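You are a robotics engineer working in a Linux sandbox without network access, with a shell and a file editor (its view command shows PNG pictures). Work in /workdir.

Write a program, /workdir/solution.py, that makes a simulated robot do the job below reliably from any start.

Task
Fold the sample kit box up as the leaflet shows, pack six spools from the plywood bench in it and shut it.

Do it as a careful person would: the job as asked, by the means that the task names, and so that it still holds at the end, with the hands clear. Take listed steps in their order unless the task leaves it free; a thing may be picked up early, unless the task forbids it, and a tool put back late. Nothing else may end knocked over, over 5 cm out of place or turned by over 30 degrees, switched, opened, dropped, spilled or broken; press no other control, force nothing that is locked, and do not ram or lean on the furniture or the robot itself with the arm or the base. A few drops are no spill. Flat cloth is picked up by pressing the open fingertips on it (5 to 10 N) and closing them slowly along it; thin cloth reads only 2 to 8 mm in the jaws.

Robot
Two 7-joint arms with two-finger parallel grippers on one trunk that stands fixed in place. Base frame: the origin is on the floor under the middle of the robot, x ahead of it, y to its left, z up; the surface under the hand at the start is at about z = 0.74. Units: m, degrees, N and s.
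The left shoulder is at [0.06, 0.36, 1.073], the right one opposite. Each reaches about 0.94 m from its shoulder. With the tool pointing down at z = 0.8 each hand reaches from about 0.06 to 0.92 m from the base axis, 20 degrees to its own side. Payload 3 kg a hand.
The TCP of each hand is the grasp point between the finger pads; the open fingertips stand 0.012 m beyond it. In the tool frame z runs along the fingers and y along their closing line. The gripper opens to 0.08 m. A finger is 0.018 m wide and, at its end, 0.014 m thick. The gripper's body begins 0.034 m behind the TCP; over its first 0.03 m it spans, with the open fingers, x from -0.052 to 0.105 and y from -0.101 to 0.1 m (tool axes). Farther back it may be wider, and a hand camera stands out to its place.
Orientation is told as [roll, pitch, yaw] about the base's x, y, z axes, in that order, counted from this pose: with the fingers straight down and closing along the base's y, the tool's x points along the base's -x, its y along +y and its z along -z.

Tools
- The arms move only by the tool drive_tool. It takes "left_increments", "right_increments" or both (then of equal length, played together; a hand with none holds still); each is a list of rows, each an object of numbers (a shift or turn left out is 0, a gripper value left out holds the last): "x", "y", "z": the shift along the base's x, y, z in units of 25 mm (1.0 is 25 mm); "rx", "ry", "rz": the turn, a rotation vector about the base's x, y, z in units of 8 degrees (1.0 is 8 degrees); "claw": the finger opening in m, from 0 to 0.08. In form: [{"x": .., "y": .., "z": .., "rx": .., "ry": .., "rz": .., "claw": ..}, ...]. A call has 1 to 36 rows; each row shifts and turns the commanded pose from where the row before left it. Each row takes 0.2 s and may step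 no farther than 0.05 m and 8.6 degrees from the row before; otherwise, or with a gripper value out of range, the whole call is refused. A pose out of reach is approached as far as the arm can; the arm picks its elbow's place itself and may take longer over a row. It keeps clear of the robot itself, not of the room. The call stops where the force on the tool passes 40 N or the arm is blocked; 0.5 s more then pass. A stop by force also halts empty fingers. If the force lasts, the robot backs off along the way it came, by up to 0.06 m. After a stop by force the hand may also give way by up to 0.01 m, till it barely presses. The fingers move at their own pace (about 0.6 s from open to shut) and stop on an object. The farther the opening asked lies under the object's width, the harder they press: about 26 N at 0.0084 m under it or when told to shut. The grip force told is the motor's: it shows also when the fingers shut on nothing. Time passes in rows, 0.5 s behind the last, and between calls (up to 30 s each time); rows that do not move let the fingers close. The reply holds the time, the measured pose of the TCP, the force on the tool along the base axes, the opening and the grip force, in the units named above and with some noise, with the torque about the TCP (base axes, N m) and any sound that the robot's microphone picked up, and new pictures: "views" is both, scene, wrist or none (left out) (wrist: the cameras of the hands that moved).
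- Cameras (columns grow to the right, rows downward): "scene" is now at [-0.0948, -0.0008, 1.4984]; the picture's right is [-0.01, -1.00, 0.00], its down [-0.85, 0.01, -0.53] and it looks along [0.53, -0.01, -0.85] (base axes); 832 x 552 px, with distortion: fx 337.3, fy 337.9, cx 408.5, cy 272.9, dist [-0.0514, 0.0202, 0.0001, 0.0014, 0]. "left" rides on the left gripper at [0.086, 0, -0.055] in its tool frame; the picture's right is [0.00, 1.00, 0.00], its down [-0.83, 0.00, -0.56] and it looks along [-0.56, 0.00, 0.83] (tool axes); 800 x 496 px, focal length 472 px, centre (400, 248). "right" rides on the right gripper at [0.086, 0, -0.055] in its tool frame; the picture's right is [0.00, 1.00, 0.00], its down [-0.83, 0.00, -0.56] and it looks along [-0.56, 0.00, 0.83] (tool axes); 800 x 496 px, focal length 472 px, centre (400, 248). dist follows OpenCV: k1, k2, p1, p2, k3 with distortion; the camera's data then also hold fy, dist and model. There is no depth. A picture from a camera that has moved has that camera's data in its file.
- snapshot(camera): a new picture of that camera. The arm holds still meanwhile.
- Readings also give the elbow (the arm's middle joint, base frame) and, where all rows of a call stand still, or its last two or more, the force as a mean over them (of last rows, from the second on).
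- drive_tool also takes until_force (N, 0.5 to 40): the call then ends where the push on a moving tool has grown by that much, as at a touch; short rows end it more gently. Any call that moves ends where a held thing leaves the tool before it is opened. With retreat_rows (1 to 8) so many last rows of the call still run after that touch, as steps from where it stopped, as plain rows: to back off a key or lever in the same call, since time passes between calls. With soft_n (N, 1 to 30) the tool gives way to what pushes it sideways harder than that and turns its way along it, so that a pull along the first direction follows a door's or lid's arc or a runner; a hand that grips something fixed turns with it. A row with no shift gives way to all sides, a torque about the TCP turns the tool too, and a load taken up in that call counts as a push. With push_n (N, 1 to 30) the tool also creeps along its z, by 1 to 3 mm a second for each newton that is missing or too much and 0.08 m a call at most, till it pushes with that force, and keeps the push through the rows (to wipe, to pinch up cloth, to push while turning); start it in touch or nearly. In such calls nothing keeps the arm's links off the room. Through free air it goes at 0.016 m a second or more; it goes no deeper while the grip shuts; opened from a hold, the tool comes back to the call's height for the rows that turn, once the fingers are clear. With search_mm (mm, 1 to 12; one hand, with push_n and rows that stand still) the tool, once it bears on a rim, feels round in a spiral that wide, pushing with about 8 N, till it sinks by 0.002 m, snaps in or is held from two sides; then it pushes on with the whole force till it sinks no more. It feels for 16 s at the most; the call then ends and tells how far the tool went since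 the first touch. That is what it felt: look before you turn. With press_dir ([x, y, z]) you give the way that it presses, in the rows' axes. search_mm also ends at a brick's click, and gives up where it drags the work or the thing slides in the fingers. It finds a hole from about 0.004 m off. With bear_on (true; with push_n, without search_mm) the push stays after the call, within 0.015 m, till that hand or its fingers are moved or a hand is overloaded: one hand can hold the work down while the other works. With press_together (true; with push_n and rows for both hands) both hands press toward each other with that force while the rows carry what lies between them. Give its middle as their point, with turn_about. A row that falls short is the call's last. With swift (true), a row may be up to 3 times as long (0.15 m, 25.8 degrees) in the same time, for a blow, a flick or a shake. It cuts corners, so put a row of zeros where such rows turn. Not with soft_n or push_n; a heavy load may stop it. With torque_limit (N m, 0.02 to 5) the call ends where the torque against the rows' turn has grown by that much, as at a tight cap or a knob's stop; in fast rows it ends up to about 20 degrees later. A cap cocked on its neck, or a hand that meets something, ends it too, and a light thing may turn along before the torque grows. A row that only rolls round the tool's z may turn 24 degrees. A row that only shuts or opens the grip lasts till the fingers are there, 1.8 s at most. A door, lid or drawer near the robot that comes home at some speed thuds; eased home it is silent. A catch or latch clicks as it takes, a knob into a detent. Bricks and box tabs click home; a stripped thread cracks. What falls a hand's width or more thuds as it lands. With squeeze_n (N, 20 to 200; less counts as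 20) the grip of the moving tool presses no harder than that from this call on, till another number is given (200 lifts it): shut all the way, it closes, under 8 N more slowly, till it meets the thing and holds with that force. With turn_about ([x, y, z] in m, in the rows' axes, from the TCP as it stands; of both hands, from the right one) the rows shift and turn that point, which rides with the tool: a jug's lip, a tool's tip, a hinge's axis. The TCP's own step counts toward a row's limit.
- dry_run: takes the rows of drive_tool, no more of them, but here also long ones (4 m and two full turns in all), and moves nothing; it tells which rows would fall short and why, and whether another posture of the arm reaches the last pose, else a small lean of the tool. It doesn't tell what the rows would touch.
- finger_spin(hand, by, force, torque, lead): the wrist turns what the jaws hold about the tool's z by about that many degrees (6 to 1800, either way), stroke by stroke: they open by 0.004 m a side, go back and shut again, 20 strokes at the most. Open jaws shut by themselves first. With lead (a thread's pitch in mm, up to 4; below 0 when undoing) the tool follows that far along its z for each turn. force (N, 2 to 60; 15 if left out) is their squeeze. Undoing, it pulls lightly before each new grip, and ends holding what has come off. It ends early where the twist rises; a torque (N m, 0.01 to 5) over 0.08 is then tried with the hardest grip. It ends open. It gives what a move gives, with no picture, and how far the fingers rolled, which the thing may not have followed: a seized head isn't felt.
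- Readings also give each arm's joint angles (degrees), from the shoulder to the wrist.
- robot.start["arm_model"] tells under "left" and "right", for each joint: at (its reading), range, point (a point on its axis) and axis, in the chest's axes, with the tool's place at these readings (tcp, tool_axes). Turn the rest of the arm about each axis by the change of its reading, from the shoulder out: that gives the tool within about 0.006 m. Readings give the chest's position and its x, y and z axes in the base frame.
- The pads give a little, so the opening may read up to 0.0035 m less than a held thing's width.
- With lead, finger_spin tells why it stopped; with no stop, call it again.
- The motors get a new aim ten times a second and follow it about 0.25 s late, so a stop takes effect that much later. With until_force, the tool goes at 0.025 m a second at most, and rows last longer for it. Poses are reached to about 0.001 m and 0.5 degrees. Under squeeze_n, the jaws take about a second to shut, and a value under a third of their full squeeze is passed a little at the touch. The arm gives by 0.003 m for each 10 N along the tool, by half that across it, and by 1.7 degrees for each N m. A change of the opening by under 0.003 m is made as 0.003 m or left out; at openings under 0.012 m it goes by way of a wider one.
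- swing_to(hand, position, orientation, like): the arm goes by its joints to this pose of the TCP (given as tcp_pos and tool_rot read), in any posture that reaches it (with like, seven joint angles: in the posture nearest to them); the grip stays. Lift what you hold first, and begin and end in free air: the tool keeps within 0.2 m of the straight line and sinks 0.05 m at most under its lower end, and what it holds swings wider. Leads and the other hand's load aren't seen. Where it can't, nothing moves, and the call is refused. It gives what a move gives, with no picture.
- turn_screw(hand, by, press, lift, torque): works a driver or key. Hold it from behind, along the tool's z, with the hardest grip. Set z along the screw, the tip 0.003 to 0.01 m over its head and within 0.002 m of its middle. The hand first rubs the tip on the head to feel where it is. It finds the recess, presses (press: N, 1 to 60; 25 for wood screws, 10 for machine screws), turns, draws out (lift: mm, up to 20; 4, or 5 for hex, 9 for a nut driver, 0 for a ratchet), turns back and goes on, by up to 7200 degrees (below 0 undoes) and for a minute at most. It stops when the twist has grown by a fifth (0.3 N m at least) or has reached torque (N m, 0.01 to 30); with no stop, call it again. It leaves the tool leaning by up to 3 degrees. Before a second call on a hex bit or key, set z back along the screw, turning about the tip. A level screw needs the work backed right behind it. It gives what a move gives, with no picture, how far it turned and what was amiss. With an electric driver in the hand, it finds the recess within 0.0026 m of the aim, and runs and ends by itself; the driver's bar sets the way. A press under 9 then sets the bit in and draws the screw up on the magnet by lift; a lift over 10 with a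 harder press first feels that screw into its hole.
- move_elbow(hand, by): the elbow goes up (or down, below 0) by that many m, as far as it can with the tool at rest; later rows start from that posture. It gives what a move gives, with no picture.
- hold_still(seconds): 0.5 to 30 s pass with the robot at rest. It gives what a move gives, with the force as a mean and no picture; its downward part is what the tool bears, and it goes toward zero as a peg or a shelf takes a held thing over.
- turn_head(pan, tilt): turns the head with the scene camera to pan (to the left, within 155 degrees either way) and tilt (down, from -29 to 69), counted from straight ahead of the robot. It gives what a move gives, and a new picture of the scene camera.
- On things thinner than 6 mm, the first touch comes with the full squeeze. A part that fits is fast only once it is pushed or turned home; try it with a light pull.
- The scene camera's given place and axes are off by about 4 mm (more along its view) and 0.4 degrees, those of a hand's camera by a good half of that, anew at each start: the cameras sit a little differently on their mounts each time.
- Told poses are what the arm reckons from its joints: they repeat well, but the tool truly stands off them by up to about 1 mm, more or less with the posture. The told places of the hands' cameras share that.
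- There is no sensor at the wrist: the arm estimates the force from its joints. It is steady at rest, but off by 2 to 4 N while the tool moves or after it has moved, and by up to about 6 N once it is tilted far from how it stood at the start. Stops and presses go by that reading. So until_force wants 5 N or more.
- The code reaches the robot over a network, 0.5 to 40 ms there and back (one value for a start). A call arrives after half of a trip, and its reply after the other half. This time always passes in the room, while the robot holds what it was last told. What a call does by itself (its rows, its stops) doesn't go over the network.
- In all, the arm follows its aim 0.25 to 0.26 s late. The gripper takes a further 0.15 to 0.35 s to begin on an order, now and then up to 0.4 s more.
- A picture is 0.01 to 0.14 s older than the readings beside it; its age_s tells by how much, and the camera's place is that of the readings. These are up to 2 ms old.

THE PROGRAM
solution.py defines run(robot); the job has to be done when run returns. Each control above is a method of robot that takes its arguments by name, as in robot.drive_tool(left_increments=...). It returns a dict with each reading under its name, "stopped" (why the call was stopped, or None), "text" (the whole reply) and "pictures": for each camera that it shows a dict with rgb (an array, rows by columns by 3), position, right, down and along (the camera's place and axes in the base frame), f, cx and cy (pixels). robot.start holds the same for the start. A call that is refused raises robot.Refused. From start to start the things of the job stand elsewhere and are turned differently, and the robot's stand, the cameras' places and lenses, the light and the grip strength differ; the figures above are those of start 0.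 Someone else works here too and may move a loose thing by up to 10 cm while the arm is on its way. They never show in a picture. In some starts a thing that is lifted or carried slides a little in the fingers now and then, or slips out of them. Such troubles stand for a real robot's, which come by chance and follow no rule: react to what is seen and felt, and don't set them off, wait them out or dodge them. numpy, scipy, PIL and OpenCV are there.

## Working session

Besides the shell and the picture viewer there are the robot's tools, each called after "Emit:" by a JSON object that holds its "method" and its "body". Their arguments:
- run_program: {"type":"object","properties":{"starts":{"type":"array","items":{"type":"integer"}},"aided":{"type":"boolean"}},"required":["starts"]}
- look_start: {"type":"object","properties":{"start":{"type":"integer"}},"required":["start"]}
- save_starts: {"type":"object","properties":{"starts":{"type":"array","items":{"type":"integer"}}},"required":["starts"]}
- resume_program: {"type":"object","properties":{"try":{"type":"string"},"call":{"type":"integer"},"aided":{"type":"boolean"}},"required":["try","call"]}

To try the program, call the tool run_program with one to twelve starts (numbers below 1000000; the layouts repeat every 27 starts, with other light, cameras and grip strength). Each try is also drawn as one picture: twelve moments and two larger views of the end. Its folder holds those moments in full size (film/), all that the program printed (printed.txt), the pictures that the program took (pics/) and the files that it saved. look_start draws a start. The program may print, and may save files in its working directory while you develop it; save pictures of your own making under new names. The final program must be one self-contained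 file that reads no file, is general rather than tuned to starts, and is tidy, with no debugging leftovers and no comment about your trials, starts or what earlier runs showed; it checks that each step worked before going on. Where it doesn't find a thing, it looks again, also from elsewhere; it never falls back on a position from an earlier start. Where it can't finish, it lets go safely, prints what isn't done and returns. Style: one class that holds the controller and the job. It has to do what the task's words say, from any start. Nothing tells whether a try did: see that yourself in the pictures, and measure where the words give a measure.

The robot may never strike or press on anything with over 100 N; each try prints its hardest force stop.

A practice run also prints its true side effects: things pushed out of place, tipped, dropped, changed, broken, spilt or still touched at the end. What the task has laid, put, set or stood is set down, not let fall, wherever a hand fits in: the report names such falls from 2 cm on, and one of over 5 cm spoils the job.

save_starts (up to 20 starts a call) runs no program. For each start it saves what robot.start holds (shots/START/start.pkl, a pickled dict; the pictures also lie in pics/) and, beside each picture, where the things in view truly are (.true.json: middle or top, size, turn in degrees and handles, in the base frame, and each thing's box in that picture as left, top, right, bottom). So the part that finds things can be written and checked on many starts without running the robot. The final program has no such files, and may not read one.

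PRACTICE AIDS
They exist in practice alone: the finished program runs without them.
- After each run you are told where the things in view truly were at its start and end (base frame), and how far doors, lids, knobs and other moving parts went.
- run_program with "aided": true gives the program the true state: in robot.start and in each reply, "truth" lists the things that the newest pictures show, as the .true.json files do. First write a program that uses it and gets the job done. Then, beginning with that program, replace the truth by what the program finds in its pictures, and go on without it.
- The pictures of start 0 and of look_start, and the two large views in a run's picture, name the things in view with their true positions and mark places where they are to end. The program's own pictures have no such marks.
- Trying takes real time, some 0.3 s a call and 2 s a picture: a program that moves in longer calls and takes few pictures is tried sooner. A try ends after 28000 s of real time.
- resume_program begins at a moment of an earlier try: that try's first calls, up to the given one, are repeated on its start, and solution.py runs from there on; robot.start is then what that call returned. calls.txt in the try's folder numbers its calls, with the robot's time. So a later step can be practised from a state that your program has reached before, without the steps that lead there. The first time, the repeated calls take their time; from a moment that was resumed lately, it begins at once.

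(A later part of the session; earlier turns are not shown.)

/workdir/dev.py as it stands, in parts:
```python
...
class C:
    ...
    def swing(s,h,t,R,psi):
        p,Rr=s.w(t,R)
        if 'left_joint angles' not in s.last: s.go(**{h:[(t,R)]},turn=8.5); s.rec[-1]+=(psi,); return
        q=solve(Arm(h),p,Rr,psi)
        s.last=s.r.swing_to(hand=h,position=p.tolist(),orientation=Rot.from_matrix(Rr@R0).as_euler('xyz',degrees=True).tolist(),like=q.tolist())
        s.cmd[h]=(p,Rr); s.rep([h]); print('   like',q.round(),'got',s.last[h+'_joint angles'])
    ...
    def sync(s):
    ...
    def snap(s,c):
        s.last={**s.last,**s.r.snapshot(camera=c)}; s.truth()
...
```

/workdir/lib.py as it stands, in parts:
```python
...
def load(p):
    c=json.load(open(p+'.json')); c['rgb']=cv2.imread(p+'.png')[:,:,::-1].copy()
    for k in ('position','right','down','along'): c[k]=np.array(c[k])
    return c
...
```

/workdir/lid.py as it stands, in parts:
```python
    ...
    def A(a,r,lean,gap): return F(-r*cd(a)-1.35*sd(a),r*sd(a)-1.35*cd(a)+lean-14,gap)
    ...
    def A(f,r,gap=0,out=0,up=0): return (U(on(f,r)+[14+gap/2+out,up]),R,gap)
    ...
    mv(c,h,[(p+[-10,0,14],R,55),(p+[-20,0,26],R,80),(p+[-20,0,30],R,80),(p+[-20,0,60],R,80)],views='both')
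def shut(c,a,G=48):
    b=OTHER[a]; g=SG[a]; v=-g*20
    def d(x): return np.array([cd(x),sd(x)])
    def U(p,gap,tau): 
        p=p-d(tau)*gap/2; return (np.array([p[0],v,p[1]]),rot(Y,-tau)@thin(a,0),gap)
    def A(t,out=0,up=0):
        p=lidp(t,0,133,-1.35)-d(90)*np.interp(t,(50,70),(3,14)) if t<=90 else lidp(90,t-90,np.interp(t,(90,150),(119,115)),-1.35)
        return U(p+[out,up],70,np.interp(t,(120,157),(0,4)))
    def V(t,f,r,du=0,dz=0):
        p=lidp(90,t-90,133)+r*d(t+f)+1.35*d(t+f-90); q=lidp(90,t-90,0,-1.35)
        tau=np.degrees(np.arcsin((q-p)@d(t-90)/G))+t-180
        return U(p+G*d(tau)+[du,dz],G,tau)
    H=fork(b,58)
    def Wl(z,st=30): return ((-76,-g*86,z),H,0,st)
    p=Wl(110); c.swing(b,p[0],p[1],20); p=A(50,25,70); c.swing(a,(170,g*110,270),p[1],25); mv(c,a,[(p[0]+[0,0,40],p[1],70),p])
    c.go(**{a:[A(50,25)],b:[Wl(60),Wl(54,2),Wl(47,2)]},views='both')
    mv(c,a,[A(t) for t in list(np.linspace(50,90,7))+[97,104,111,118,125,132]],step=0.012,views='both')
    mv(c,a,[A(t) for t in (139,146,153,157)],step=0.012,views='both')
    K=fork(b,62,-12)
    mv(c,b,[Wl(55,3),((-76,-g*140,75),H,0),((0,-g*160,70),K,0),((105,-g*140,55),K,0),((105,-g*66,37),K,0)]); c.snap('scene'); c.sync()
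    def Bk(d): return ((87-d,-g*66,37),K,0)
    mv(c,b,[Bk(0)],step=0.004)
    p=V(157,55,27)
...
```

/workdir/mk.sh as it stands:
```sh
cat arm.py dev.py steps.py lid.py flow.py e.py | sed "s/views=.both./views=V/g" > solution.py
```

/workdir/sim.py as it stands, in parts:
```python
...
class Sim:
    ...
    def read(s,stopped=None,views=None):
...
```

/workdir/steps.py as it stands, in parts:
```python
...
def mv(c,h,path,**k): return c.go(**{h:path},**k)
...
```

```bash
cd /workdir && sed -i 's/def V(t,f,r,du=0,dz=0)/def Vg(t,f,r,du=0,dz=0)/; s/\bV(15/Vg(15/g; s/\bV(16/Vg(16/g' lid.py && grep -n "Vg" lid.py && python3 - <<'E'
import re
s=open('/workdir/lid.py').read()
s=s.replace("def shut(c,a,G=48):","def shut(c,a,G=48,pre=True):")
s=s.replace("    p=Wl(110); c.swing(b,p[0],p[1],20); p=A(50,25,70); c.swing(a,(170,g*110,270),p[1],25); mv(c,a,[(p[0]+[0,0,40],p[1],70),p])","    if pre: p=Wl(110); c.swing(b,p[0],p[1],20); p=A(50,25,70); c.swing(a,(170,g*110,270),p[1],25); mv(c,a,[(p[0]+[0,0,40],p[1],70),p])")
open('/workdir/lid.py','w').write(s)
E
cat > e.py <<'E'
V='both'
def run(robot):
    c=C(robot,(0.388,-0.024),13)
    try:
        c.snap('scene'); c.sync(); shut(c,'left',pre=False)
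    except Abort: print('abort')
E
sh mk.sh; cat g.sh
```

```text
77:    def Vg(t,f,r,du=0,dz=0):
91:    p=Vg(157,55,27)
92:    mv(c,a,[p,p,Vg(157,65,27),Vg(157,75,27,1)],step=0.003,views='both')
93:    c.go(**{a:[Vg(157,85,26,2),Vg(158,95,25,3,-1),Vg(159,108,24,4,-2)],b:[Bk(1),Bk(2),Bk(3)]},step=0.003,views='both')
94:    p=Vg(168,105,19,4,-2)
95:    mv(c,a,[Vg(162,108,23,4,-2),Vg(165,107,21,4,-2),p],step=0.003,views='both')
sed 's/FW=[0-9.]*, //; s/IN=[0-9.]*, //; s/TOP=[0-9.]*, //; s/[lr][fb]e=[0-9.]*, //g; s/, [lr]s=[0-9.]*//g'
```

Emit:
{"method": "resume_program", "body": {"try": "042_start0", "call": 137, "aided": true}}

```text
start 0: the program ran to its end; ended at 394 s after 18 calls; force stops 0; side effects: none; picture: runs/043_start0/film.png
truly, at the start (base frame, m): sample kit box middle [0.395, -0.022, 0.741], turned -84.0 degrees; spool middle [0.489, 0.175, 0.752], turned -54.0 degrees; sample kit box inside top [0.397, -0.022, 0.743], turned -84.0 degrees; spool middle [0.514, -0.206, 0.752], turned 40.0 degrees; spool middle [0.347, -0.218, 0.752], turned -11.0 degrees; spool middle [0.319, 0.225, 0.752], turned -96.0 degrees; spool middle [0.241, 0.185, 0.752], turned -72.0 degrees; spool middle [0.353, -0.297, 0.752], turned 38.0 degrees; sample kit box left lid wing middle [0.568, 0.102, 0.741], turned to 0.0 degrees (shut 90.0, open 0.0); sample kit box left back ear middle [0.476, 0.102, 0.741], turned to 0.0 degrees (shut 90.0, open 0.0); sample kit box right lid wing middle [0.589, -0.109, 0.741], turned to 0.0 degrees (shut 90.0, open 0.0); sample kit box right back ear middle [0.499, -0.128, 0.741], turned to 0.0 degrees (shut 90.0, open 0.0); sample kit box left side middle [0.383, 0.093, 0.741], turned to 0.0 degrees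 (shut 90.0, open 0.0); sample kit box lid middle [0.576, -0.004, 0.741], turned to 0.0 degrees (shut 90.0, open 0.0); sample kit box back wall middle [0.488, -0.013, 0.741], turned to -0.0 degrees (shut 90.0, open 0.0); sample kit box right side middle [0.407, -0.137, 0.741], turned to 0.0 degrees (shut 90.0, open 0.0)
truly, at the end (base frame, m): sample kit box middle [0.374, -0.024, 0.741], turned -78.0 degrees; spool middle [0.489, 0.175, 0.752], turned -54.0 degrees; sample kit box inside top [0.375, -0.024, 0.743], turned -78.0 degrees; spool middle [0.514, -0.206, 0.752], turned 40.0 degrees; spool middle [0.347, -0.218, 0.752], turned -11.0 degrees; spool middle [0.319, 0.225, 0.752], turned -96.0 degrees; spool middle [0.241, 0.185, 0.752], turned -72.0 degrees; spool middle [0.353, -0.297, 0.752], turned 38.0 degrees; sample kit box wall top middle [0.307, -0.038, 0.785], turned to 89.5 degrees (shut 90.0, open 0.0); sample kit box lid middle [0.38, -0.023, 0.781], turned to 95.5 degrees (shut 90.0, open 0.0); sample kit box inner wall middle [0.31, -0.037, 0.763], turned to 89.6 degrees (shut 90.0, open 0.0); sample kit box lid flap middle [0.315, -0.037, 0.761], turned to 84.0 degrees (shut 90.0, open 0.0); sample kit box front wall middle [0.303, -0.039, 0.763], turned to 89.3 degrees (shut 90.0, open 0.0); sample kit box right back ear middle [0.455, -0.078, 0.763], turned to 89.4 degrees (shut 90.0, open 0.0); sample kit box right lid wing middle [0.397, -0.111, 0.765], turned to 87.5 degrees (shut 90.0, open 0.0); sample kit box right side middle [0.393, -0.116, 0.763], turned to 89.7 degrees (shut 90.0, open 0.0)
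truly, parts that move: sample kit box left lid wing turns from 90 (shut) to 0 (open) degrees: 0 at the start, 0 to 172 on the way, 100.7 at the end; sample kit box left back ear turns from 90 (shut) to 0 (open) degrees: 0 at the start, 0 to 90 on the way, 89.7 at the end; sample kit box right lid wing turns from 90 (shut) to 0 (open) degrees: 0 at the start, 0 to 87.5 on the way, 87.5 at the end; sample kit box right back ear turns from 90 (shut) to 0 (open) degrees: 0 at the start, 0 to 89.4 on the way, 89.4 at the end; sample kit box left side turns from 90 (shut) to 0 (open) degrees: 0 at the start, 0 to 90.5 on the way, 90.4 at the end; sample kit box lid turns from 90 (shut) to 0 (open) degrees: 0 at the start, 0 to 95.6 on the way, 95.5 at the end; sample kit box back wall turns from 90 (shut) to 0 (open) degrees: -0 at the start, -0 to 90.6 on the way, 87.3 at the end; sample kit box right side turns from 90 (shut) to 0 (open) degrees: 0 at the start, 0 to 89.7 on the way, 89.7 at the end
 1.8] o69.8 r tip[-76.4 -87.1  51.4] F[-1.3 -2.4 21.4] o0.0 163 hand/cap
    BOX [0.388, -0.023, 0.743] -77.0 t1, FLAP=63.9, FW=89.3, IN=89.5, LID=4.7, TOP=89.5, llw=100.8, rlw=85.2, rs=89.2
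t357.5 l tip[-39.  -19.8 131.2] F[3.1 0.  3.5] o70.1 (r F[-2. -2. 18.]) 66 l7/cam
    BOX [0.387, -0.023, 0.742] -77.0 t0, FLAP=63.9, FW=89.4, IN=89.5, LID=40.7, TOP=89.5, llw=100.7, rlw=85.2, rs=89.2
t359.4 l tip[-67.4 -19.6  88.4] F[1.2 0.8 2.1] o69.8 (r F[-1. -2. 18.]) 33 l7/cam
    BOX [0.387, -0.023, 0.742] -77.0 t0, BW=90.6, FLAP=63.8, FW=89.4, IN=89.5, LID=66.2, TOP=89.5, lbe=90.0, ls=90.4, rs=89.1
t363.0 r tip[105.  -66.2  36.4] F[-0.5  0.3 -0.5] o0.0 141 hand/l7
    BOX [0.383, -0.023, 0.741] -77.0 t0, BW=90.6, FLAP=63.8, FW=89.3, IN=89.5, LID=65.4, TOP=89.5, lbe=90.0, ls=90.4, rs=89.1
t364.7 r tip[ 87.8 -66.3  36.4] F[-0.3  1.4  0.5] o0.0 123 l7/cam
t367.2 l tip[-43.2 -20.   81. ] F[-1.4 -0.2  1.5] o48.0 119 l7/cam
    BOX [0.384, -0.022, 0.742] -77.0 t0, BW=90.2, FLAP=75.6, FW=89.3, IN=89.5, LID=67.3, TOP=89.5, lbe=89.7, ls=90.4, rs=89.1
t369.4 l tip[-27.6 -19.4  70.3] F[-3.2  2.6  4.3] o48.6 r tip[ 85.9 -66.6  36.3] F[3.5 0.2 0. ] o0.0 97 l7/cam
    BOX [0.383, -0.021, 0.741] -78.0 t0, BW=90.5, FLAP=117.2, FW=89.3, LID=69.0, TOP=89.5, ls=90.4, rlw=86.8, rs=89.1
t371.1 l tip[-30.9 -20.   57.8] F[-3.4  3.6  5.3] o49.6 103 l7/cam
    BOX [0.383, -0.022, 0.741] -78.0 t0, BW=90.6, FLAP=115.2, FW=89.3, LID=76.9, TOP=89.5, rlw=87.0, rs=89.1
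t372.2 l tip[-38.9 -20.   56.6] F[0.5 0.9 2.1] o49.6 r tip[ 87.  -65.7  36.4] F[-0.5  1.1  1.4] o0.0 110 l7/cam
    BOX [0.377, -0.023, 0.741] -78.0 t0, BW=90.5, FLAP=112.5, FW=89.3, LID=78.1, TOP=89.5, rlw=87.0, rs=89.1
t373.6 l tip[-56.4 -19.8  50.8] F[1.5 1.5 1.9] o80.0 98 l7/cam
    BW=86.8, FLAP=88.7, FW=89.3, IN=89.6, LID=89.9, TOP=89.5, ls=90.4, rlw=87.2, rs=89.1
t375.0 l tip[-56.  -20.4  42.4] F[-0.6  5.1 11. ] o79.7 98 l7/cam
    BW=87.3, FLAP=84.2, FW=89.3, IN=89.6, LID=95.3, TOP=89.5, ls=90.4, rlw=87.5, rs=89.6
t385.0 r tip[ 105.4 -149.9   69.8] F[-0.6  1.7  0.3] o0.0 (l F[-0.  4. 10.]) 159 l7/cam
    BOX [0.374, -0.024, 0.741] -78.0 t0, BW=87.3, FLAP=83.9, FW=89.3, IN=89.6, LID=95.6, TOP=89.5, rbe=89.4, rlw=87.5, rs=89.7
t388.2 l tip[-56.  -19.9  98.9] F[0.5 2.8 0.6] o80.0 163 l7/cam
    BOX [0.374, -0.024, 0.741] -78.0 t0, FLAP=84.0, FW=89.3, IN=89.6, LID=95.5, TOP=89.5, rbe=89.4, rlw=87.5, rs=89.7
    BOX [0.374, -0.024, 0.741] -78.0 t0, FLAP=84.0, FW=89.3, IN=89.6, LID=95.5, TOP=89.5, rbe=89.4, rlw=87.5, rs=89.7
```

View /workdir/runs/043_start0/film.png

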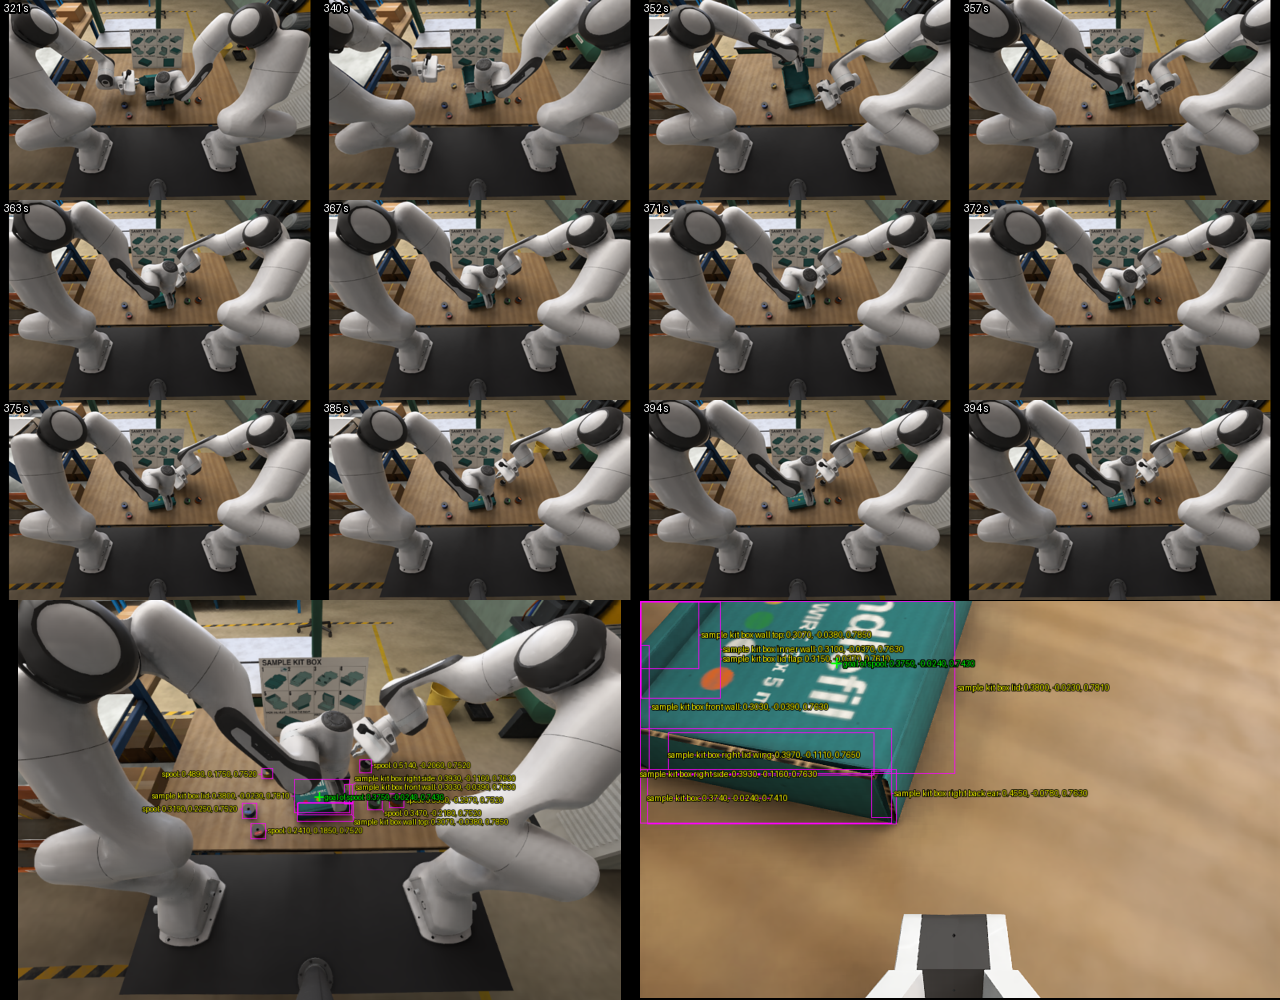

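```bash
cd /workdir; ls runs/043_start0/pics runs/043_start0/film; head -12 runs/043_start0/printed.txt
```

```text
runs/043_start0/film:
00_321s.png
01_340s.png
02_352s.png
03_357s.png
04_363s.png
05_367s.png
06_371s.png
07_372s.png
08_375s.png
09_385s.png
10_394s.png
11_394s.png

runs/043_start0/pics:
184_scene.json
184_scene.png
185_left.json
185_left.png
185_right.json
185_right.png
185_scene.json
185_scene.png
186_left.json
186_left.png
186_scene.json
186_scene.png
187_left.json
187_left.png
187_scene.json
187_scene.png
189_scene.json
189_scene.png
191_left.json
191_left.png
191_scene.json
191_scene.png
192_left.json
192_left.png
192_right.json
192_right.png
192_scene.json
192_scene.png
193_left.json
193_left.png
193_scene.json
193_scene.png
194_left.json
194_left.png
194_right.json
194_right.png
194_scene.json
194_scene.png
195_left.json
195_left.png
195_scene.json
195_scene.png
196_left.json
196_left.png
196_scene.json
196_scene.png
198_right.json
198_right.png
198_scene.json
198_scene.png
199_left.json
199_left.png
199_scene.json
199_scene.png
201_scene.json
201_scene.png
    BOX [0.388, -0.024, 0.741] -77.0 t0, FLAP=63.9, FW=89.3, IN=89.5, LID=4.7, TOP=89.5, llw=100.8, rlw=85.2, rs=89.2
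t351.5 l tip[176.2 -19.1 132.1] F[1.3 2.1 1.8] o69.8 r tip[-76.4 -87.1  51.4] F[-1.3 -2.4 21.4] o0.0 163 hand/cap
    BOX [0.388, -0.023, 0.743] -77.0 t1, FLAP=63.9, FW=89.3, IN=89.5, LID=4.7, TOP=89.5, llw=100.8, rlw=85.2, rs=89.2
t357.5 l tip[-39.  -19.8 131.2] F[3.1 0.  3.5] o70.1 (r F[-2. -2. 18.]) 66 l7/cam
    BOX [0.387, -0.023, 0.742] -77.0 t0, FLAP=63.9, FW=89.4, IN=89.5, LID=40.7, TOP=89.5, llw=100.7, rlw=85.2, rs=89.2
t359.4 l tip[-67.4 -19.6  88.4] F[1.2 0.8 2.1] o69.8 (r F[-1. -2. 18.]) 33 l7/cam
    BOX [0.387, -0.023, 0.742] -77.0 t0, BW=90.6, FLAP=63.8, FW=89.4, IN=89.5, LID=66.2, TOP=89.5, lbe=90.0, ls=90.4, rs=89.1
t363.0 r tip[105.  -66.2  36.4] F[-0.5  0.3 -0.5] o0.0 141 hand/l7
    BOX [0.383, -0.023, 0.741] -77.0 t0, BW=90.6, FLAP=63.8, FW=89.3, IN=89.5, LID=65.4, TOP=89.5, lbe=90.0, ls=90.4, rs=89.1
t364.7 r tip[ 87.8 -66.3  36.4] F[-0.3  1.4  0.5] o0.0 123 l7/cam
t367.2 l tip[-43.2 -20.   81. ] F[-1.4 -0.2  1.5] o48.0 119 l7/cam
    BOX [0.384, -0.022, 0.742] -77.0 t0, BW=90.2, FLAP=75.6, FW=89.3, IN=89.5, LID=67.3, TOP=89.5, lbe=89.7, ls=90.4, rs=89.1
```

```bash
cd /workdir && sed -n 1,75p sim.py | cut -c1-260; cat lib.py; ls shots/0 shots/0/pics; python3 - <<'E'
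import json,glob
for f in sorted(glob.glob('/workdir/shots/0/pics/*scene*.true.json')+glob.glob('/workdir/shots/0/*scene*.true.json')):
    T=json.load(open(f))
    if isinstance(T,dict): print(T.keys()); T=T.get('things',T)
    for x in T: print({k:v for k,v in x.items() if k not in('box',)})
E
```

```text
"""Rough local stand-in: the box and two floating hands (my own model, for designing moves)."""
import mujoco, numpy as np, cv2
from scipy.spatial import ConvexHull
from scipy.spatial.transform import Rotation as Rot
R0=np.diag([-1.,1,-1]); T=1.35
def f(a,k=1e-3): return ' '.join('%.6f'%(x*k) for x in np.ravel(a))
class Refused(Exception): pass
class Sim:
    Refused=Refused
    def __init__(s,o=(0.395,-0.022),yaw=5.8,mu=0.5,muf=1.0,spools=(),leaf=290,K=1.35,latch=True,frac=0.6):
        s.meshes=[]; s.len={}; s.frac=frac; s.K=K; s.latch=latch
        def mesh(pts,att):
            n='m%d'%len(s.meshes); s.meshes.append('<mesh name="%s" vertex="%s"/>'%(n,f(pts)))
            return '<geom type="mesh" mesh="%s" %s/>'%(n,att)
        card='density="170" friction="%g" rgba="0.2 0.6 0.6 1"'%mu
        def box(u0,u1,v0,v1): return '<geom type="box" pos="%s" size="%s" %s/>'%(f([(u0+u1)/2,(v0+v1)/2,0]),f([abs(u1-u0)/2,abs(v1-v0)/2,T]),card)
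        def poly(P): return mesh([(u,v,z) for u,v in P for z in (-T,T)],card)
        def body(n,pos,ax,L,g,kids=''):
            s.len[n]=L
            return '<body name="%s" pos="%s"><joint name="%s" axis="%s" stiffness="%g" damping="%g" armature="2e-5" frictionloss="%g"/>%s%s</body>'%(n,f(pos),n,f(ax,1),K*L/1000,0.02*L/1000,0.025*L/1000,g,kids)
        k=''
        for n,g in (('l',1),('r',-1)):
            ears=''
            for e,d,L in (('f',-1,56.4),('b',1,50)):
                ears+=body(n+e+'e',(d*68.3,0,0),(0,-d,0),38,poly([(0,g*3.5),(d*L,g*3.5),(d*L,g*31),(d*(L-20),g*41.5),(0,g*41.5)]))
            k+=body(n+'s',(0,g*94,0),(g,0,0),137,box(-68.3,68.3,0,g*43.4),ears)
        k+=body('FW',(-71.5,0,0),(0,1,0),188,box(-43.2,0,-95,95),body('TOP',(-43.2,0,0),(0,1,0),182,box(-6.5,0,-91,91),body('IN',(-6.5,0,0),(0,1,0),182,poly([(0,-91),(0,91),(-41.5,88.5),(-41.5,-88.5)]))))
        w=''.join(body(n+'lw',(0,g*89.6,0),(g,0,0),122,poly([(5.5,0),(6,g*7),(12,g*15),(24,g*25),(43,g*35.4),(116,g*35.4),(127,0)])) for n,g in (('l',1),('r',-1)))
        w+=body('FLAP',(133,0,0),(0,-1,0),170,poly([(0,-85),(0,85),(35,75),(35,-75)]))
        k+=body('BW',(71.5,0,0),(0,-1,0),188,box(0,43.2,-95,95),body('LID',(43.2,0,0),(0,-1,0),179,box(0,133,-89.6,89.6),w))
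        hands=''; act=''
        for h,y in (('left',0.23),('right',-0.28)):
            def hb(c,z,n,col='0.85 0.85 0.85 1'): return '<geom name="%s_%s" type="box" pos="%s" size="%s" mass="0.3" friction="0.5" rgba="%s"/>'%(h,n,f(c),f(z),col)
            g=mesh([(x*a,yy*b,z) for a,b,z in ((20,85,-34),(22,101,-48),(31,101,-100)) for x in (-1,1) for yy in (-1,1)],'name="%s_body" mass="2" friction="0.5" rgba="0.85 0.85 0.85 1"'%h)
            g+=hb((-41,0,-62),(11,18,19),'conn','0.3 0.3 0.3 1')+hb((88,0,-57),(17,14,17),'cam','0.3 0.3 0.3 1')+hb((52,0,-75),(22,5,8),'stalk','0.3 0.3 0.3 1')
            g+='<geom name="%s_wrist" type="cylinder" pos="0 0 -0.19" size="0.05 0.09" mass="1" rgba="0.85 0.85 0.85 1"/>'%h
            for i,q in enumerate((1,-1)):
                att='mass="0.03" friction="%g" priority="1" condim="4" rgba="0.4 0.4 0.45 1"'%muf
                fg=mesh([(x*a,q*yy,z) for a,z in ((6,12),(9,9),(9,-4.5)) for x in (-1,1) for yy in (0,14)],att)
                fg+=mesh([(x*a,q*yy,z) for a,ys,z in ((9,(6,14),-4.5),(10.5,(17,25.5),-21)) for x in (-1,1) for yy in ys],att)
                fg+=mesh([(x*10.5,q*yy,z) for z in (-21,-33) for x in (-1,1) for yy in (9.5,25.5)],att)
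                g+='<body name="%s_f%d" gravcomp="1"><joint name="%s_f%d" type="slide" axis="0 %d 0" range="0 0.04" damping="60" armature="0.3"/>%s</body>'%(h,i,h,i,q,fg)
            js=''
            for i,(ty,ax,kp,kv,ar) in enumerate((('slide','1 0 0',5000,300,2),('slide','0 1 0',5000,300,2),('slide','0 0 1',2800,250,2),('hinge','0 0 1',34,2.5,0.03),('hinge','0 1 0',34,2.5,0.03),('hinge','1 0 0',34,2.5,0.03))):
                js+='<joint name="%s%d" type="%s" axis="%s" damping="%g" armature="%g"/>'%(h,i,ty,ax,kv/3,ar)
                act+='<position joint="%s%d" kp="%g" kv="%g"/>'%(h,i,kp,kv*0.4)
            act+='<position joint="%s_f0" kp="12000" forcerange="-60 60"/>'%h
            hands+='<body name="%s_m" gravcomp="1">%s<inertial pos="0 0 0" mass="0.1" diaginertia="1e-3 1e-3 1e-3"/><body name="%s" quat="0 0 1 0" gravcomp="1">%s</body></body>'%(h,js,h,g)
        sp=''.join('<body name="spool%d" pos="%g %g 0.752"><freejoint/><geom type="cylinder" size="0.022 0.012" mass="0.02" friction="0.5" rgba="0.8 0.3 0.2 1"/></body>'%(i,x,y) for i,(x,y) in enumerate(spools))
        a=np.radians(yaw); B=Rot.from_euler('z',a).as_matrix(); s.B0=B; s.o0=np.array([o[0],o[1],0.74])
        lf=mesh([s.o0*1000+B@np.array([leaf+u,v,z]) for u,z in ((0,0),(96,265),(193,0)) for v in (-210,210)],'name="leaflet" rgba="0.9 0.9 0.8 1"')
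        xml='''<mujoco><option timestep="0.001" integrator="implicitfast" cone="elliptic" impratio="10" noslip_iterations="2"><flag multiccd="enable"/></option><compiler angle="radian"/>
<default><geom solref="0.004 1" solimp="0.95 0.99 0.001"/></default><asset>%s</asset><worldbody>
<geom name="table" type="box" pos="0.55 0 0.72" size="0.5 0.6 0.02" friction="0.5" rgba="0.7 0.55 0.35 1"/>%s
<body name="box" pos="%g %g 0.74135" euler="0 0 %g"><freejoint/>%s%s</body>%s%s</worldbody>
<contact><exclude body1="FW" body2="IN"/><exclude body1="left_f0" body2="left_f1"/><exclude body1="right_f0" body2="right_f1"/></contact>
<equality><joint joint1="left_f0" joint2="left_f1" solref="0.003 1"/><joint joint1="right_f0" joint2="right_f1" solref="0.003 1"/>
<joint name="k0" joint1="TOP" polycoef="1.5708 0 0 0 0" active="false"/><joint name="k1" joint1="IN" polycoef="1.5708 0 0 0 0" active="false"/><joint name="k2" joint1="FW" polycoef="1.5708 0 0 0 0" active="false"/></equality><actuator>%s</actuator></mujoco>'''
        s.m=m=mujoco.MjModel.from_xml_string(xml); s.d=d=mujoco.MjData(m)
        s.names=list(s.len); s.qa=np.array([m.joint(n).qposadr[0] for n in s.names]); s.ji=np.array([m.joint(n).id for n in s.names])
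        s.k0=m.jnt_stiffness[s.ji].copy(); s.rest=np.zeros(len(s.qa)); s.peak=np.zeros(len(s.qa))
        s.cmd={}; s.claw={'left':0.08,'right':0.08}; s.frames=[]; s.hits={}; s.fmax=0
        for h,y in (('left',0.23),('right',-0.28)):
            s.cmd[h]=[np.array([0.45,y,1.0]),np.eye(3)]
            for i in range(3): d.joint('%s%d'%(h,i)).qpos=s.cmd[h][0][i]
            d.joint(h+'_f0').qpos=d.joint(h+'_f1').qpos=0.04
            d.ctrl[(0 if h=='left' else 7)+6]=0.04
        s.run(0.1); s.start=s.read()
    def tick(s):
        m,d=s.m,s.d
        for h,a in (('left',0),('right',7)):
            p,R=s.cmd[h]; e=Rot.from_matrix(R).as_euler('ZYX'); e[0]=d.ctrl[a+3]+(e[0]-d.ctrl[a+3]+np.pi)%(2*np.pi)-np.pi
            d.ctrl[a:a+3]=p; d.ctrl[a+3:a+6]=e; d.ctrl[a+6]+=np.clip((s.claw[h]/2 if s.claw[h]>0 else -0.0042+max(0,d.joint(h+'_f0').qpos[0]))-d.ctrl[a+6],-0.0007,0.0007)
        mujoco.mj_step(m,d,10)
        q=d.qpos[s.qa]; s.peak=np.maximum(s.peak,q)
import cv2,numpy as np,json
def load(p):
    c=json.load(open(p+'.json')); c['rgb']=cv2.imread(p+'.png')[:,:,::-1].copy()
    for k in ('position','right','down','along'): c[k]=np.array(c[k])
    return c
def project(c,P):
    d=np.asarray(P,float)-c['position']
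    z=d@c['along']; x=d@c['right']/z; y=d@c['down']/z
    if 'dist' in c:
        k1,k2,p1,p2,k3=c['dist']; r2=x*x+y*y; g=1+k1*r2+k2*r2*r2+k3*r2**3
        x,y=x*g+2*p1*x*y+p2*(r2+2*x*x), y*g+p1*(r2+2*y*y)+2*p2*x*y
    return np.stack([c['f']*x+c['cx'],c.get('fy',c['f'])*y+c['cy']],-1)
def ortho(c,o,yaw,ur,vr,z,res):
    # u ahead (picture up), v left (picture left)
    u=np.arange(ur[1],ur[0],-res); v=np.arange(vr[1],vr[0],-res)
    V,U=np.meshgrid(v,u); a=np.radians(yaw)
    P=np.stack([o[0]+U*np.cos(a)-V*np.sin(a),o[1]+U*np.sin(a)+V*np.cos(a),np.full_like(U,z)],-1)
    q=project(c,P).astype(np.float32)
    return cv2.remap(c['rgb'],q[...,0],q[...,1],cv2.INTER_CUBIC)
shots/0:
pics
start.pkl

shots/0/pics:
000_left.json
000_left.png
000_left.true.json
000_right.json
000_right.png
000_right.true.json
000_scene.json
000_scene.png
000_scene.true.json
dict_keys(['time_s', 'things'])
{'name': 'sample kit box', 'centre': [0.395, -0.022, 0.741], 'size': [0.188, 0.143, 0.003], 'yaw': -84.0, 'tilt': 0, 'foot_top_z': [0.74, 0.743]}
{'name': 'spool', 'centre': [0.489, 0.175, 0.752], 'size': [0.044, 0.044, 0.024], 'yaw': -54.0, 'tilt': 0, 'foot_top_z': [0.74, 0.764]}
{'name': 'sample kit box inside', 'top': [0.397, -0.022, 0.743], 'size': [0.161, 0.106], 'yaw': -84.0}
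{'name': 'spool', 'centre': [0.514, -0.206, 0.752], 'size': [0.044, 0.044, 0.024], 'yaw': 40.0, 'tilt': 0, 'foot_top_z': [0.74, 0.764]}
{'name': 'spool', 'centre': [0.347, -0.218, 0.752], 'size': [0.044, 0.044, 0.024], 'yaw': -11.0, 'tilt': 0, 'foot_top_z': [0.74, 0.764]}
{'name': 'spool', 'centre': [0.319, 0.225, 0.752], 'size': [0.044, 0.044, 0.024], 'yaw': -96.0, 'tilt': 0, 'foot_top_z': [0.74, 0.764]}
{'name': 'spool', 'centre': [0.241, 0.185, 0.752], 'size': [0.044, 0.044, 0.024], 'yaw': -72.0, 'tilt': 0, 'foot_top_z': [0.74, 0.764]}
{'name': 'spool', 'centre': [0.353, -0.297, 0.752], 'size': [0.044, 0.044, 0.024], 'yaw': 38.0, 'tilt': 0, 'foot_top_z': [0.74, 0.764]}
{'name': 'sample kit box left lid wing', 'centre': [0.568, 0.102, 0.741], 'handles': [[0.576, 0.113, 0.741]], 'moves': 'turns', 'axis': [0.99, 0.1, 0.0], 'pivot': [0.567, 0.085, 0.741], 'now': 0.0, 'shut_open': [90.0, 0.0]}
{'name': 'sample kit box left back ear', 'centre': [0.476, 0.102, 0.741], 'handles': [[0.494, 0.095, 0.741]], 'moves': 'turns', 'axis': [0.1, -0.99, 0.0], 'pivot': [0.451, 0.1, 0.741], 'now': 0.0, 'shut_open': [90.0, 0.0]}
{'name': 'sample kit box right lid wing', 'centre': [0.589, -0.109, 0.741], 'handles': [[0.6, -0.118, 0.741]], 'moves': 'turns', 'axis': [-0.99, -0.1, 0.0], 'pivot': [0.585, -0.093, 0.741], 'now': 0.0, 'shut_open': [90.0, 0.0]}
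{'name': 'sample kit box right back ear', 'centre': [0.499, -0.128, 0.741], 'handles': [[0.517, -0.122, 0.741]], 'moves': 'turns', 'axis': [0.1, -0.99, 0.0], 'pivot': [0.475, -0.131, 0.741], 'now': 0.0, 'shut_open': [90.0, 0.0]}
{'name': 'sample kit box left side', 'centre': [0.383, 0.093, 0.741], 'moves': 'turns', 'axis': [0.99, 0.1, 0.0], 'pivot': [0.386, 0.071, 0.741], 'now': 0.0, 'shut_open': [90.0, 0.0]}
{'name': 'sample kit box lid', 'centre': [0.576, -0.004, 0.741], 'moves': 'turns', 'axis': [0.1, -0.99, 0.0], 'pivot': [0.509, -0.011, 0.741], 'now': 0.0, 'shut_open': [90.0, 0.0]}
{'name': 'sample kit box back wall', 'centre': [0.488, -0.013, 0.741], 'moves': 'turns', 'axis': [0.1, -0.99, 0.0], 'pivot': [0.466, -0.015, 0.741], 'now': -0.0, 'shut_open': [90.0, 0.0]}
{'name': 'sample kit box right side', 'centre': [0.407, -0.137, 0.741], 'moves': 'turns', 'axis': [-0.99, -0.1, 0.0], 'pivot': [0.405, -0.116, 0.741], 'now': 0.0, 'shut_open': [90.0, 0.0]}
```

```bash
cd /workdir && cat kin.py; cat mont.py; cat runs/043_start0/pics/184_scene.json; echo; cat runs/043_start0/pics/185_left.json; python3 -c "
import pickle;s=pickle.load(open('shots/0/start.pkl','rb'));print(s.keys());print({k:(v if k!='rgb' else v.shape) for k,v in s['pictures']['scene'].items()});print({k:(v if k!='rgb' else v.shape) for k,v in s['pictures']['left'].items()}); print(s['arm_model'])"
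```

```text
"""Replays recorded waypoints (box frame) on the arm model for several layouts."""
from arm import *
LAY=[(0.395,-0.022,6),(0.498,0.046,7),(0.486,-0.128,16),(0.418,0,20),(0.375,0.012,15),(0.576,0.013,5),(0.466,-0.116,-7),(0.38,-0.089,11),(0.428,-0.055,-13),(0.495,0.022,-19)]
A={h:Arm(h) for h in ('left','right')}; M=np.diag([1.,-1,1]); OT={'left':'right','right':'left'}
def Rz(a): return rv(np.radians([0,0,a]))
def W(l,t,R):
    B=Rz(l[2]); R=B@R; return np.array([l[0],l[1],0.74])+B@np.array(t)/1000-0.012*R[:,2],R
def world(cp,l):
    "lowest point over the table; distance ahead of the leaflet's face"
    a=np.radians(l[2]); x0=l[0]+0.2824*np.cos(a)+0.075*abs(np.sin(a))+0.005
    P=np.concatenate([cp[0][5:]*t+cp[1][5:]*(1-t) for t in (0,.25,.5,.75,1)]); r=np.tile(cp[2][5:],5)
    low=(P[:,2]-r).min()-0.74
    q=P-[x0,l[1]+0.2*np.sin(a)*0,0.74]; s=np.clip(q@[0.342,0,0.94],0,0.282); d=q-s[:,None]*[0.342,0,0.94]; d[:,1]=np.maximum(np.abs(d[:,1])-0.3,0)
    return round(1000*low),round(1000*(np.linalg.norm(d,axis=1)-r).min())
def measure(q,l):
    cp={h:caps(A[h],q[h]) for h in q}; D=between(cp['left'],cp['right']); D[10:,10:]=1
    out={'arms':amin(D)}
    out['own']=min(amin(between([x[6:] for x in cp[h]],[x[:3] for x in cp[h]]),6)+(h[0],) for h in q)
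    out['lim']=min((round(float(m.min())),h[0]+str(m.argmin()+1)) for h in q for m in [np.minimum(q[h]-A[h].lim[:,0],A[h].lim[:,1]-q[h])])
    w={h:world(cp[h],l) for h in q}; out['leaf']=min((w[h][1],h[0]) for h in q)
    return out
def replay(rec,l,mirror=False,q=None,verbose=False):
    q=dict(q or {h:A[h].at.copy() for h in A}); res={}; label='-'
    for e in rec:
        if e[0]=='label': label=e[1]; continue
        T={(OT[h] if mirror else h):W(l,M@t if mirror else t,M@R@M if mirror else R) for h,(t,R) in e[1].items()}
        psi=e[2] if len(e)>2 else None
        if psi is not None:
            (h,(p,R)),=T.items(); q0=q[h]; q1=solve(A[h],p,R,psi); n=int(np.abs(q1-q0).max()/12)+1
            for i in range(1,n+1):
                q[h]=q0+(q1-q0)*i/n; m=measure(q,l); r=res.setdefault(label,m)
                for k in m: r[k]=min(r[k],m[k])
            if verbose: print(label,'swing',h,q[h].round(),m)
            continue
        S={h:A[h].fk(q[h])[:2] for h in T}; w={h:Rot.from_matrix(T[h][1]@S[h][1].T).as_rotvec() for h in T}
        n=int(max(max(np.linalg.norm(T[h][0]-S[h][0])/0.04,np.linalg.norm(w[h])/0.25) for h in T))+1
        for i in range(1,n+1):
            for h in T:
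                p,R=S[h][0]+(T[h][0]-S[h][0])*i/n,rv(w[h]*i/n)@S[h][1]
                s0=swivel(A[h],q[h]); q[h]=track(A[h],q[h],p,R,None if psi is None else s0+(psi-s0)/(n-i+1))
            m=measure(q,l); r=res.setdefault(label,m)
            for k in m: r[k]=min(r[k],m[k])
        if verbose: print(label,{h:(q[h].round(),round(swivel(A[h],q[h]))) for h in T},m)
    return res,q
def sweep(rec,mirror=False,L=LAY):
    R=[replay(rec,l,mirror)[0] for l in L]
    for lab in R[0]:
        print('%-10s'%lab,' | '.join('%s %s'%(k,' '.join(map(str,min(r[lab][k]+('@%d'%i,) for i,r in enumerate(R))))) for k in R[0][lab]))
import sys,cv2,glob,numpy as np
# mont.py RUN CAM first last cols [width]
run,cam=sys.argv[1:3]; a,b,n=map(int,sys.argv[3:6]); W=int(sys.argv[6]) if len(sys.argv)>6 else 500
F=sorted(glob.glob('runs/%s/pics/*_%s.png'%(run,cam))); F=F[a:b if b else None]
I=[]
for f in F:
    im=cv2.imread(f)
    if len(sys.argv)>7: x0,y0,x1,y1=map(int,sys.argv[7].split(',')); im=im[y0:y1,x0:x1]
    im=cv2.resize(im,(W,W*im.shape[0]//im.shape[1]),interpolation=cv2.INTER_AREA if W<im.shape[1] else cv2.INTER_CUBIC); cv2.putText(im,f.split('/')[-1][:-4],(3,14),0,0.5,(0,255,255)); I.append(im)
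I+=[I[0]*0]*(-len(I)%n)
cv2.imwrite('tmp/a.png',np.vstack([np.hstack(I[i:i+n]) for i in range(0,len(I),n)]))
{"position": [-0.0949, -0.001, 1.4984], "right": [-0.0122, -0.9999, -0.0001], "down": [-0.8509, 0.0104, -0.5252], "along": [0.5251, -0.0063, -0.851], "f": 337.3, "cx": 408.5, "cy": 272.9, "fy": 337.9, "dist": [-0.0514, 0.0202, 0.0001, 0.0014, 0], "model": "radial", "age_s": 0.03}
{"position": [0.5442, 0.0812, 0.939], "right": [0.9749, 0.2229, -0.0], "down": [0.1837, -0.8037, 0.566], "along": [0.126, -0.5518, -0.8244], "f": 472.4, "cx": 400.0, "cy": 248.0, "age_s": 0.023}dict_keys(['stopped', 'text', 't', 'left_tcp_pos', 'left_tool_rot', 'left_wrist_force', 'left_torque', 'left_opening', 'left_grasp_force', 'left_joint angles', 'left_elbow', 'right_tcp_pos', 'right_tool_rot', 'right_wrist_force', 'right_torque', 'right_opening', 'right_grasp_force', 'right_joint angles', 'right_elbow', 'chest position', 'chest axes', 'head pan, tilt', 'pictures', 'arm_model'])
{'position': array([-9.4800e-02, -8.0000e-04,  1.4984e+00]), 'right': array([-0.0121, -0.9999,  0.    ]), 'down': array([-0.851 ,  0.0103, -0.5251]), 'along': array([ 0.5251, -0.0064, -0.851 ]), 'f': 337.3, 'cx': 408.5, 'cy': 272.9, 'fy': 337.9, 'dist': array([-0.0514,  0.0202,  0.0001,  0.0014,  0.    ]), 'model': 'radial', 'age_s': 0.046, 'rgb': (552, 832, 3)}
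{'position': array([0.4565, 0.2313, 1.045 ]), 'right': array([ 3.e-04,  1.e+00, -4.e-04]), 'down': array([0.8273, 0.    , 0.5617]), 'along': array([ 5.617e-01, -5.000e-04, -8.273e-01]), 'f': 472.4, 'cx': 400.0, 'cy': 248.0, 'age_s': 0.036, 'rgb': (496, 800, 3)}
{'left': {'at': [10.44, -2.14, 4.54, 134.04, 0.25, 48.09, 14.81], 'range': [[-164.0, 164.0], [-99.0, 99.0], [-164.0, 164.0], [6.0, 174.0], [-164.0, 164.0], [-33.0, 179.0], [-209.0, 119.0]], 'point': [[0.06, 0.36, 0.0], [0.06, 0.36, 0.0], [0.0484, 0.3621, 0.3158], [0.128, 0.3408, 0.3189], [0.4575, 0.2533, 0.1238], [0.4575, 0.2533, 0.1238], [0.5426, 0.2308, 0.0168]], 'axis': [[0.0, 0.0, -1.0], [0.1812, 0.9835, 0.0], [0.0368, -0.0068, -0.9993], [0.2584, 0.966, 0.003], [-0.7195, 0.1904, 0.6679], [0.2556, 0.9668, -0.0003], [0.0, 0.0003, 1.0]], 'slides': [False, False, False, False, False, False, False], 'tcp': [0.5426, 0.2308, -0.0832], 'tool_axes': [[-1.0, 0.0, 0.0], [0.0, 1.0, -0.0003], [0.0, -0.0003, -1.0]]}, 'right': {'at': [4.48, 1.03, 3.94, 126.96, -0.13, 52.0, 8.47], 'range': [[-164.0, 164.0], [-99.0, 99.0], [-164.0, 164.0], [6.0, 174.0], [-164.0, 164.0], [-33.0, 179.0], [-209.0, 119.0]], 'point': [[0.06, -0.36, 0.0], [0.06, -0.36, 0.0], [0.0657, -0.3596, 0.3159], [0.1473, -0.3475, 0.3145], [0.4968, -0.2955, 0.1431], [0.4968, -0.2955, 0.1431], [0.5839, -0.2825, 0.0361]], 'axis': [[0.0, 0.0, 1.0], [-0.0781, 0.9969, 0.0], [0.0179, 0.0014, 0.9998], [-0.1465, 0.9892, 0.0012], [0.7795, 0.1162, -0.6155], [-0.1478, 0.989, -0.0005], [0.0002, -0.0005, -1.0]], 'slides': [False, False, False, False, False, False, False], 'tcp': [0.5839, -0.2826, -0.0639], 'tool_axes': [[-1.0, -0.0005, -0.0002], [-0.0005, 1.0, -0.0005], [0.0002, -0.0005, -1.0]]}}
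```

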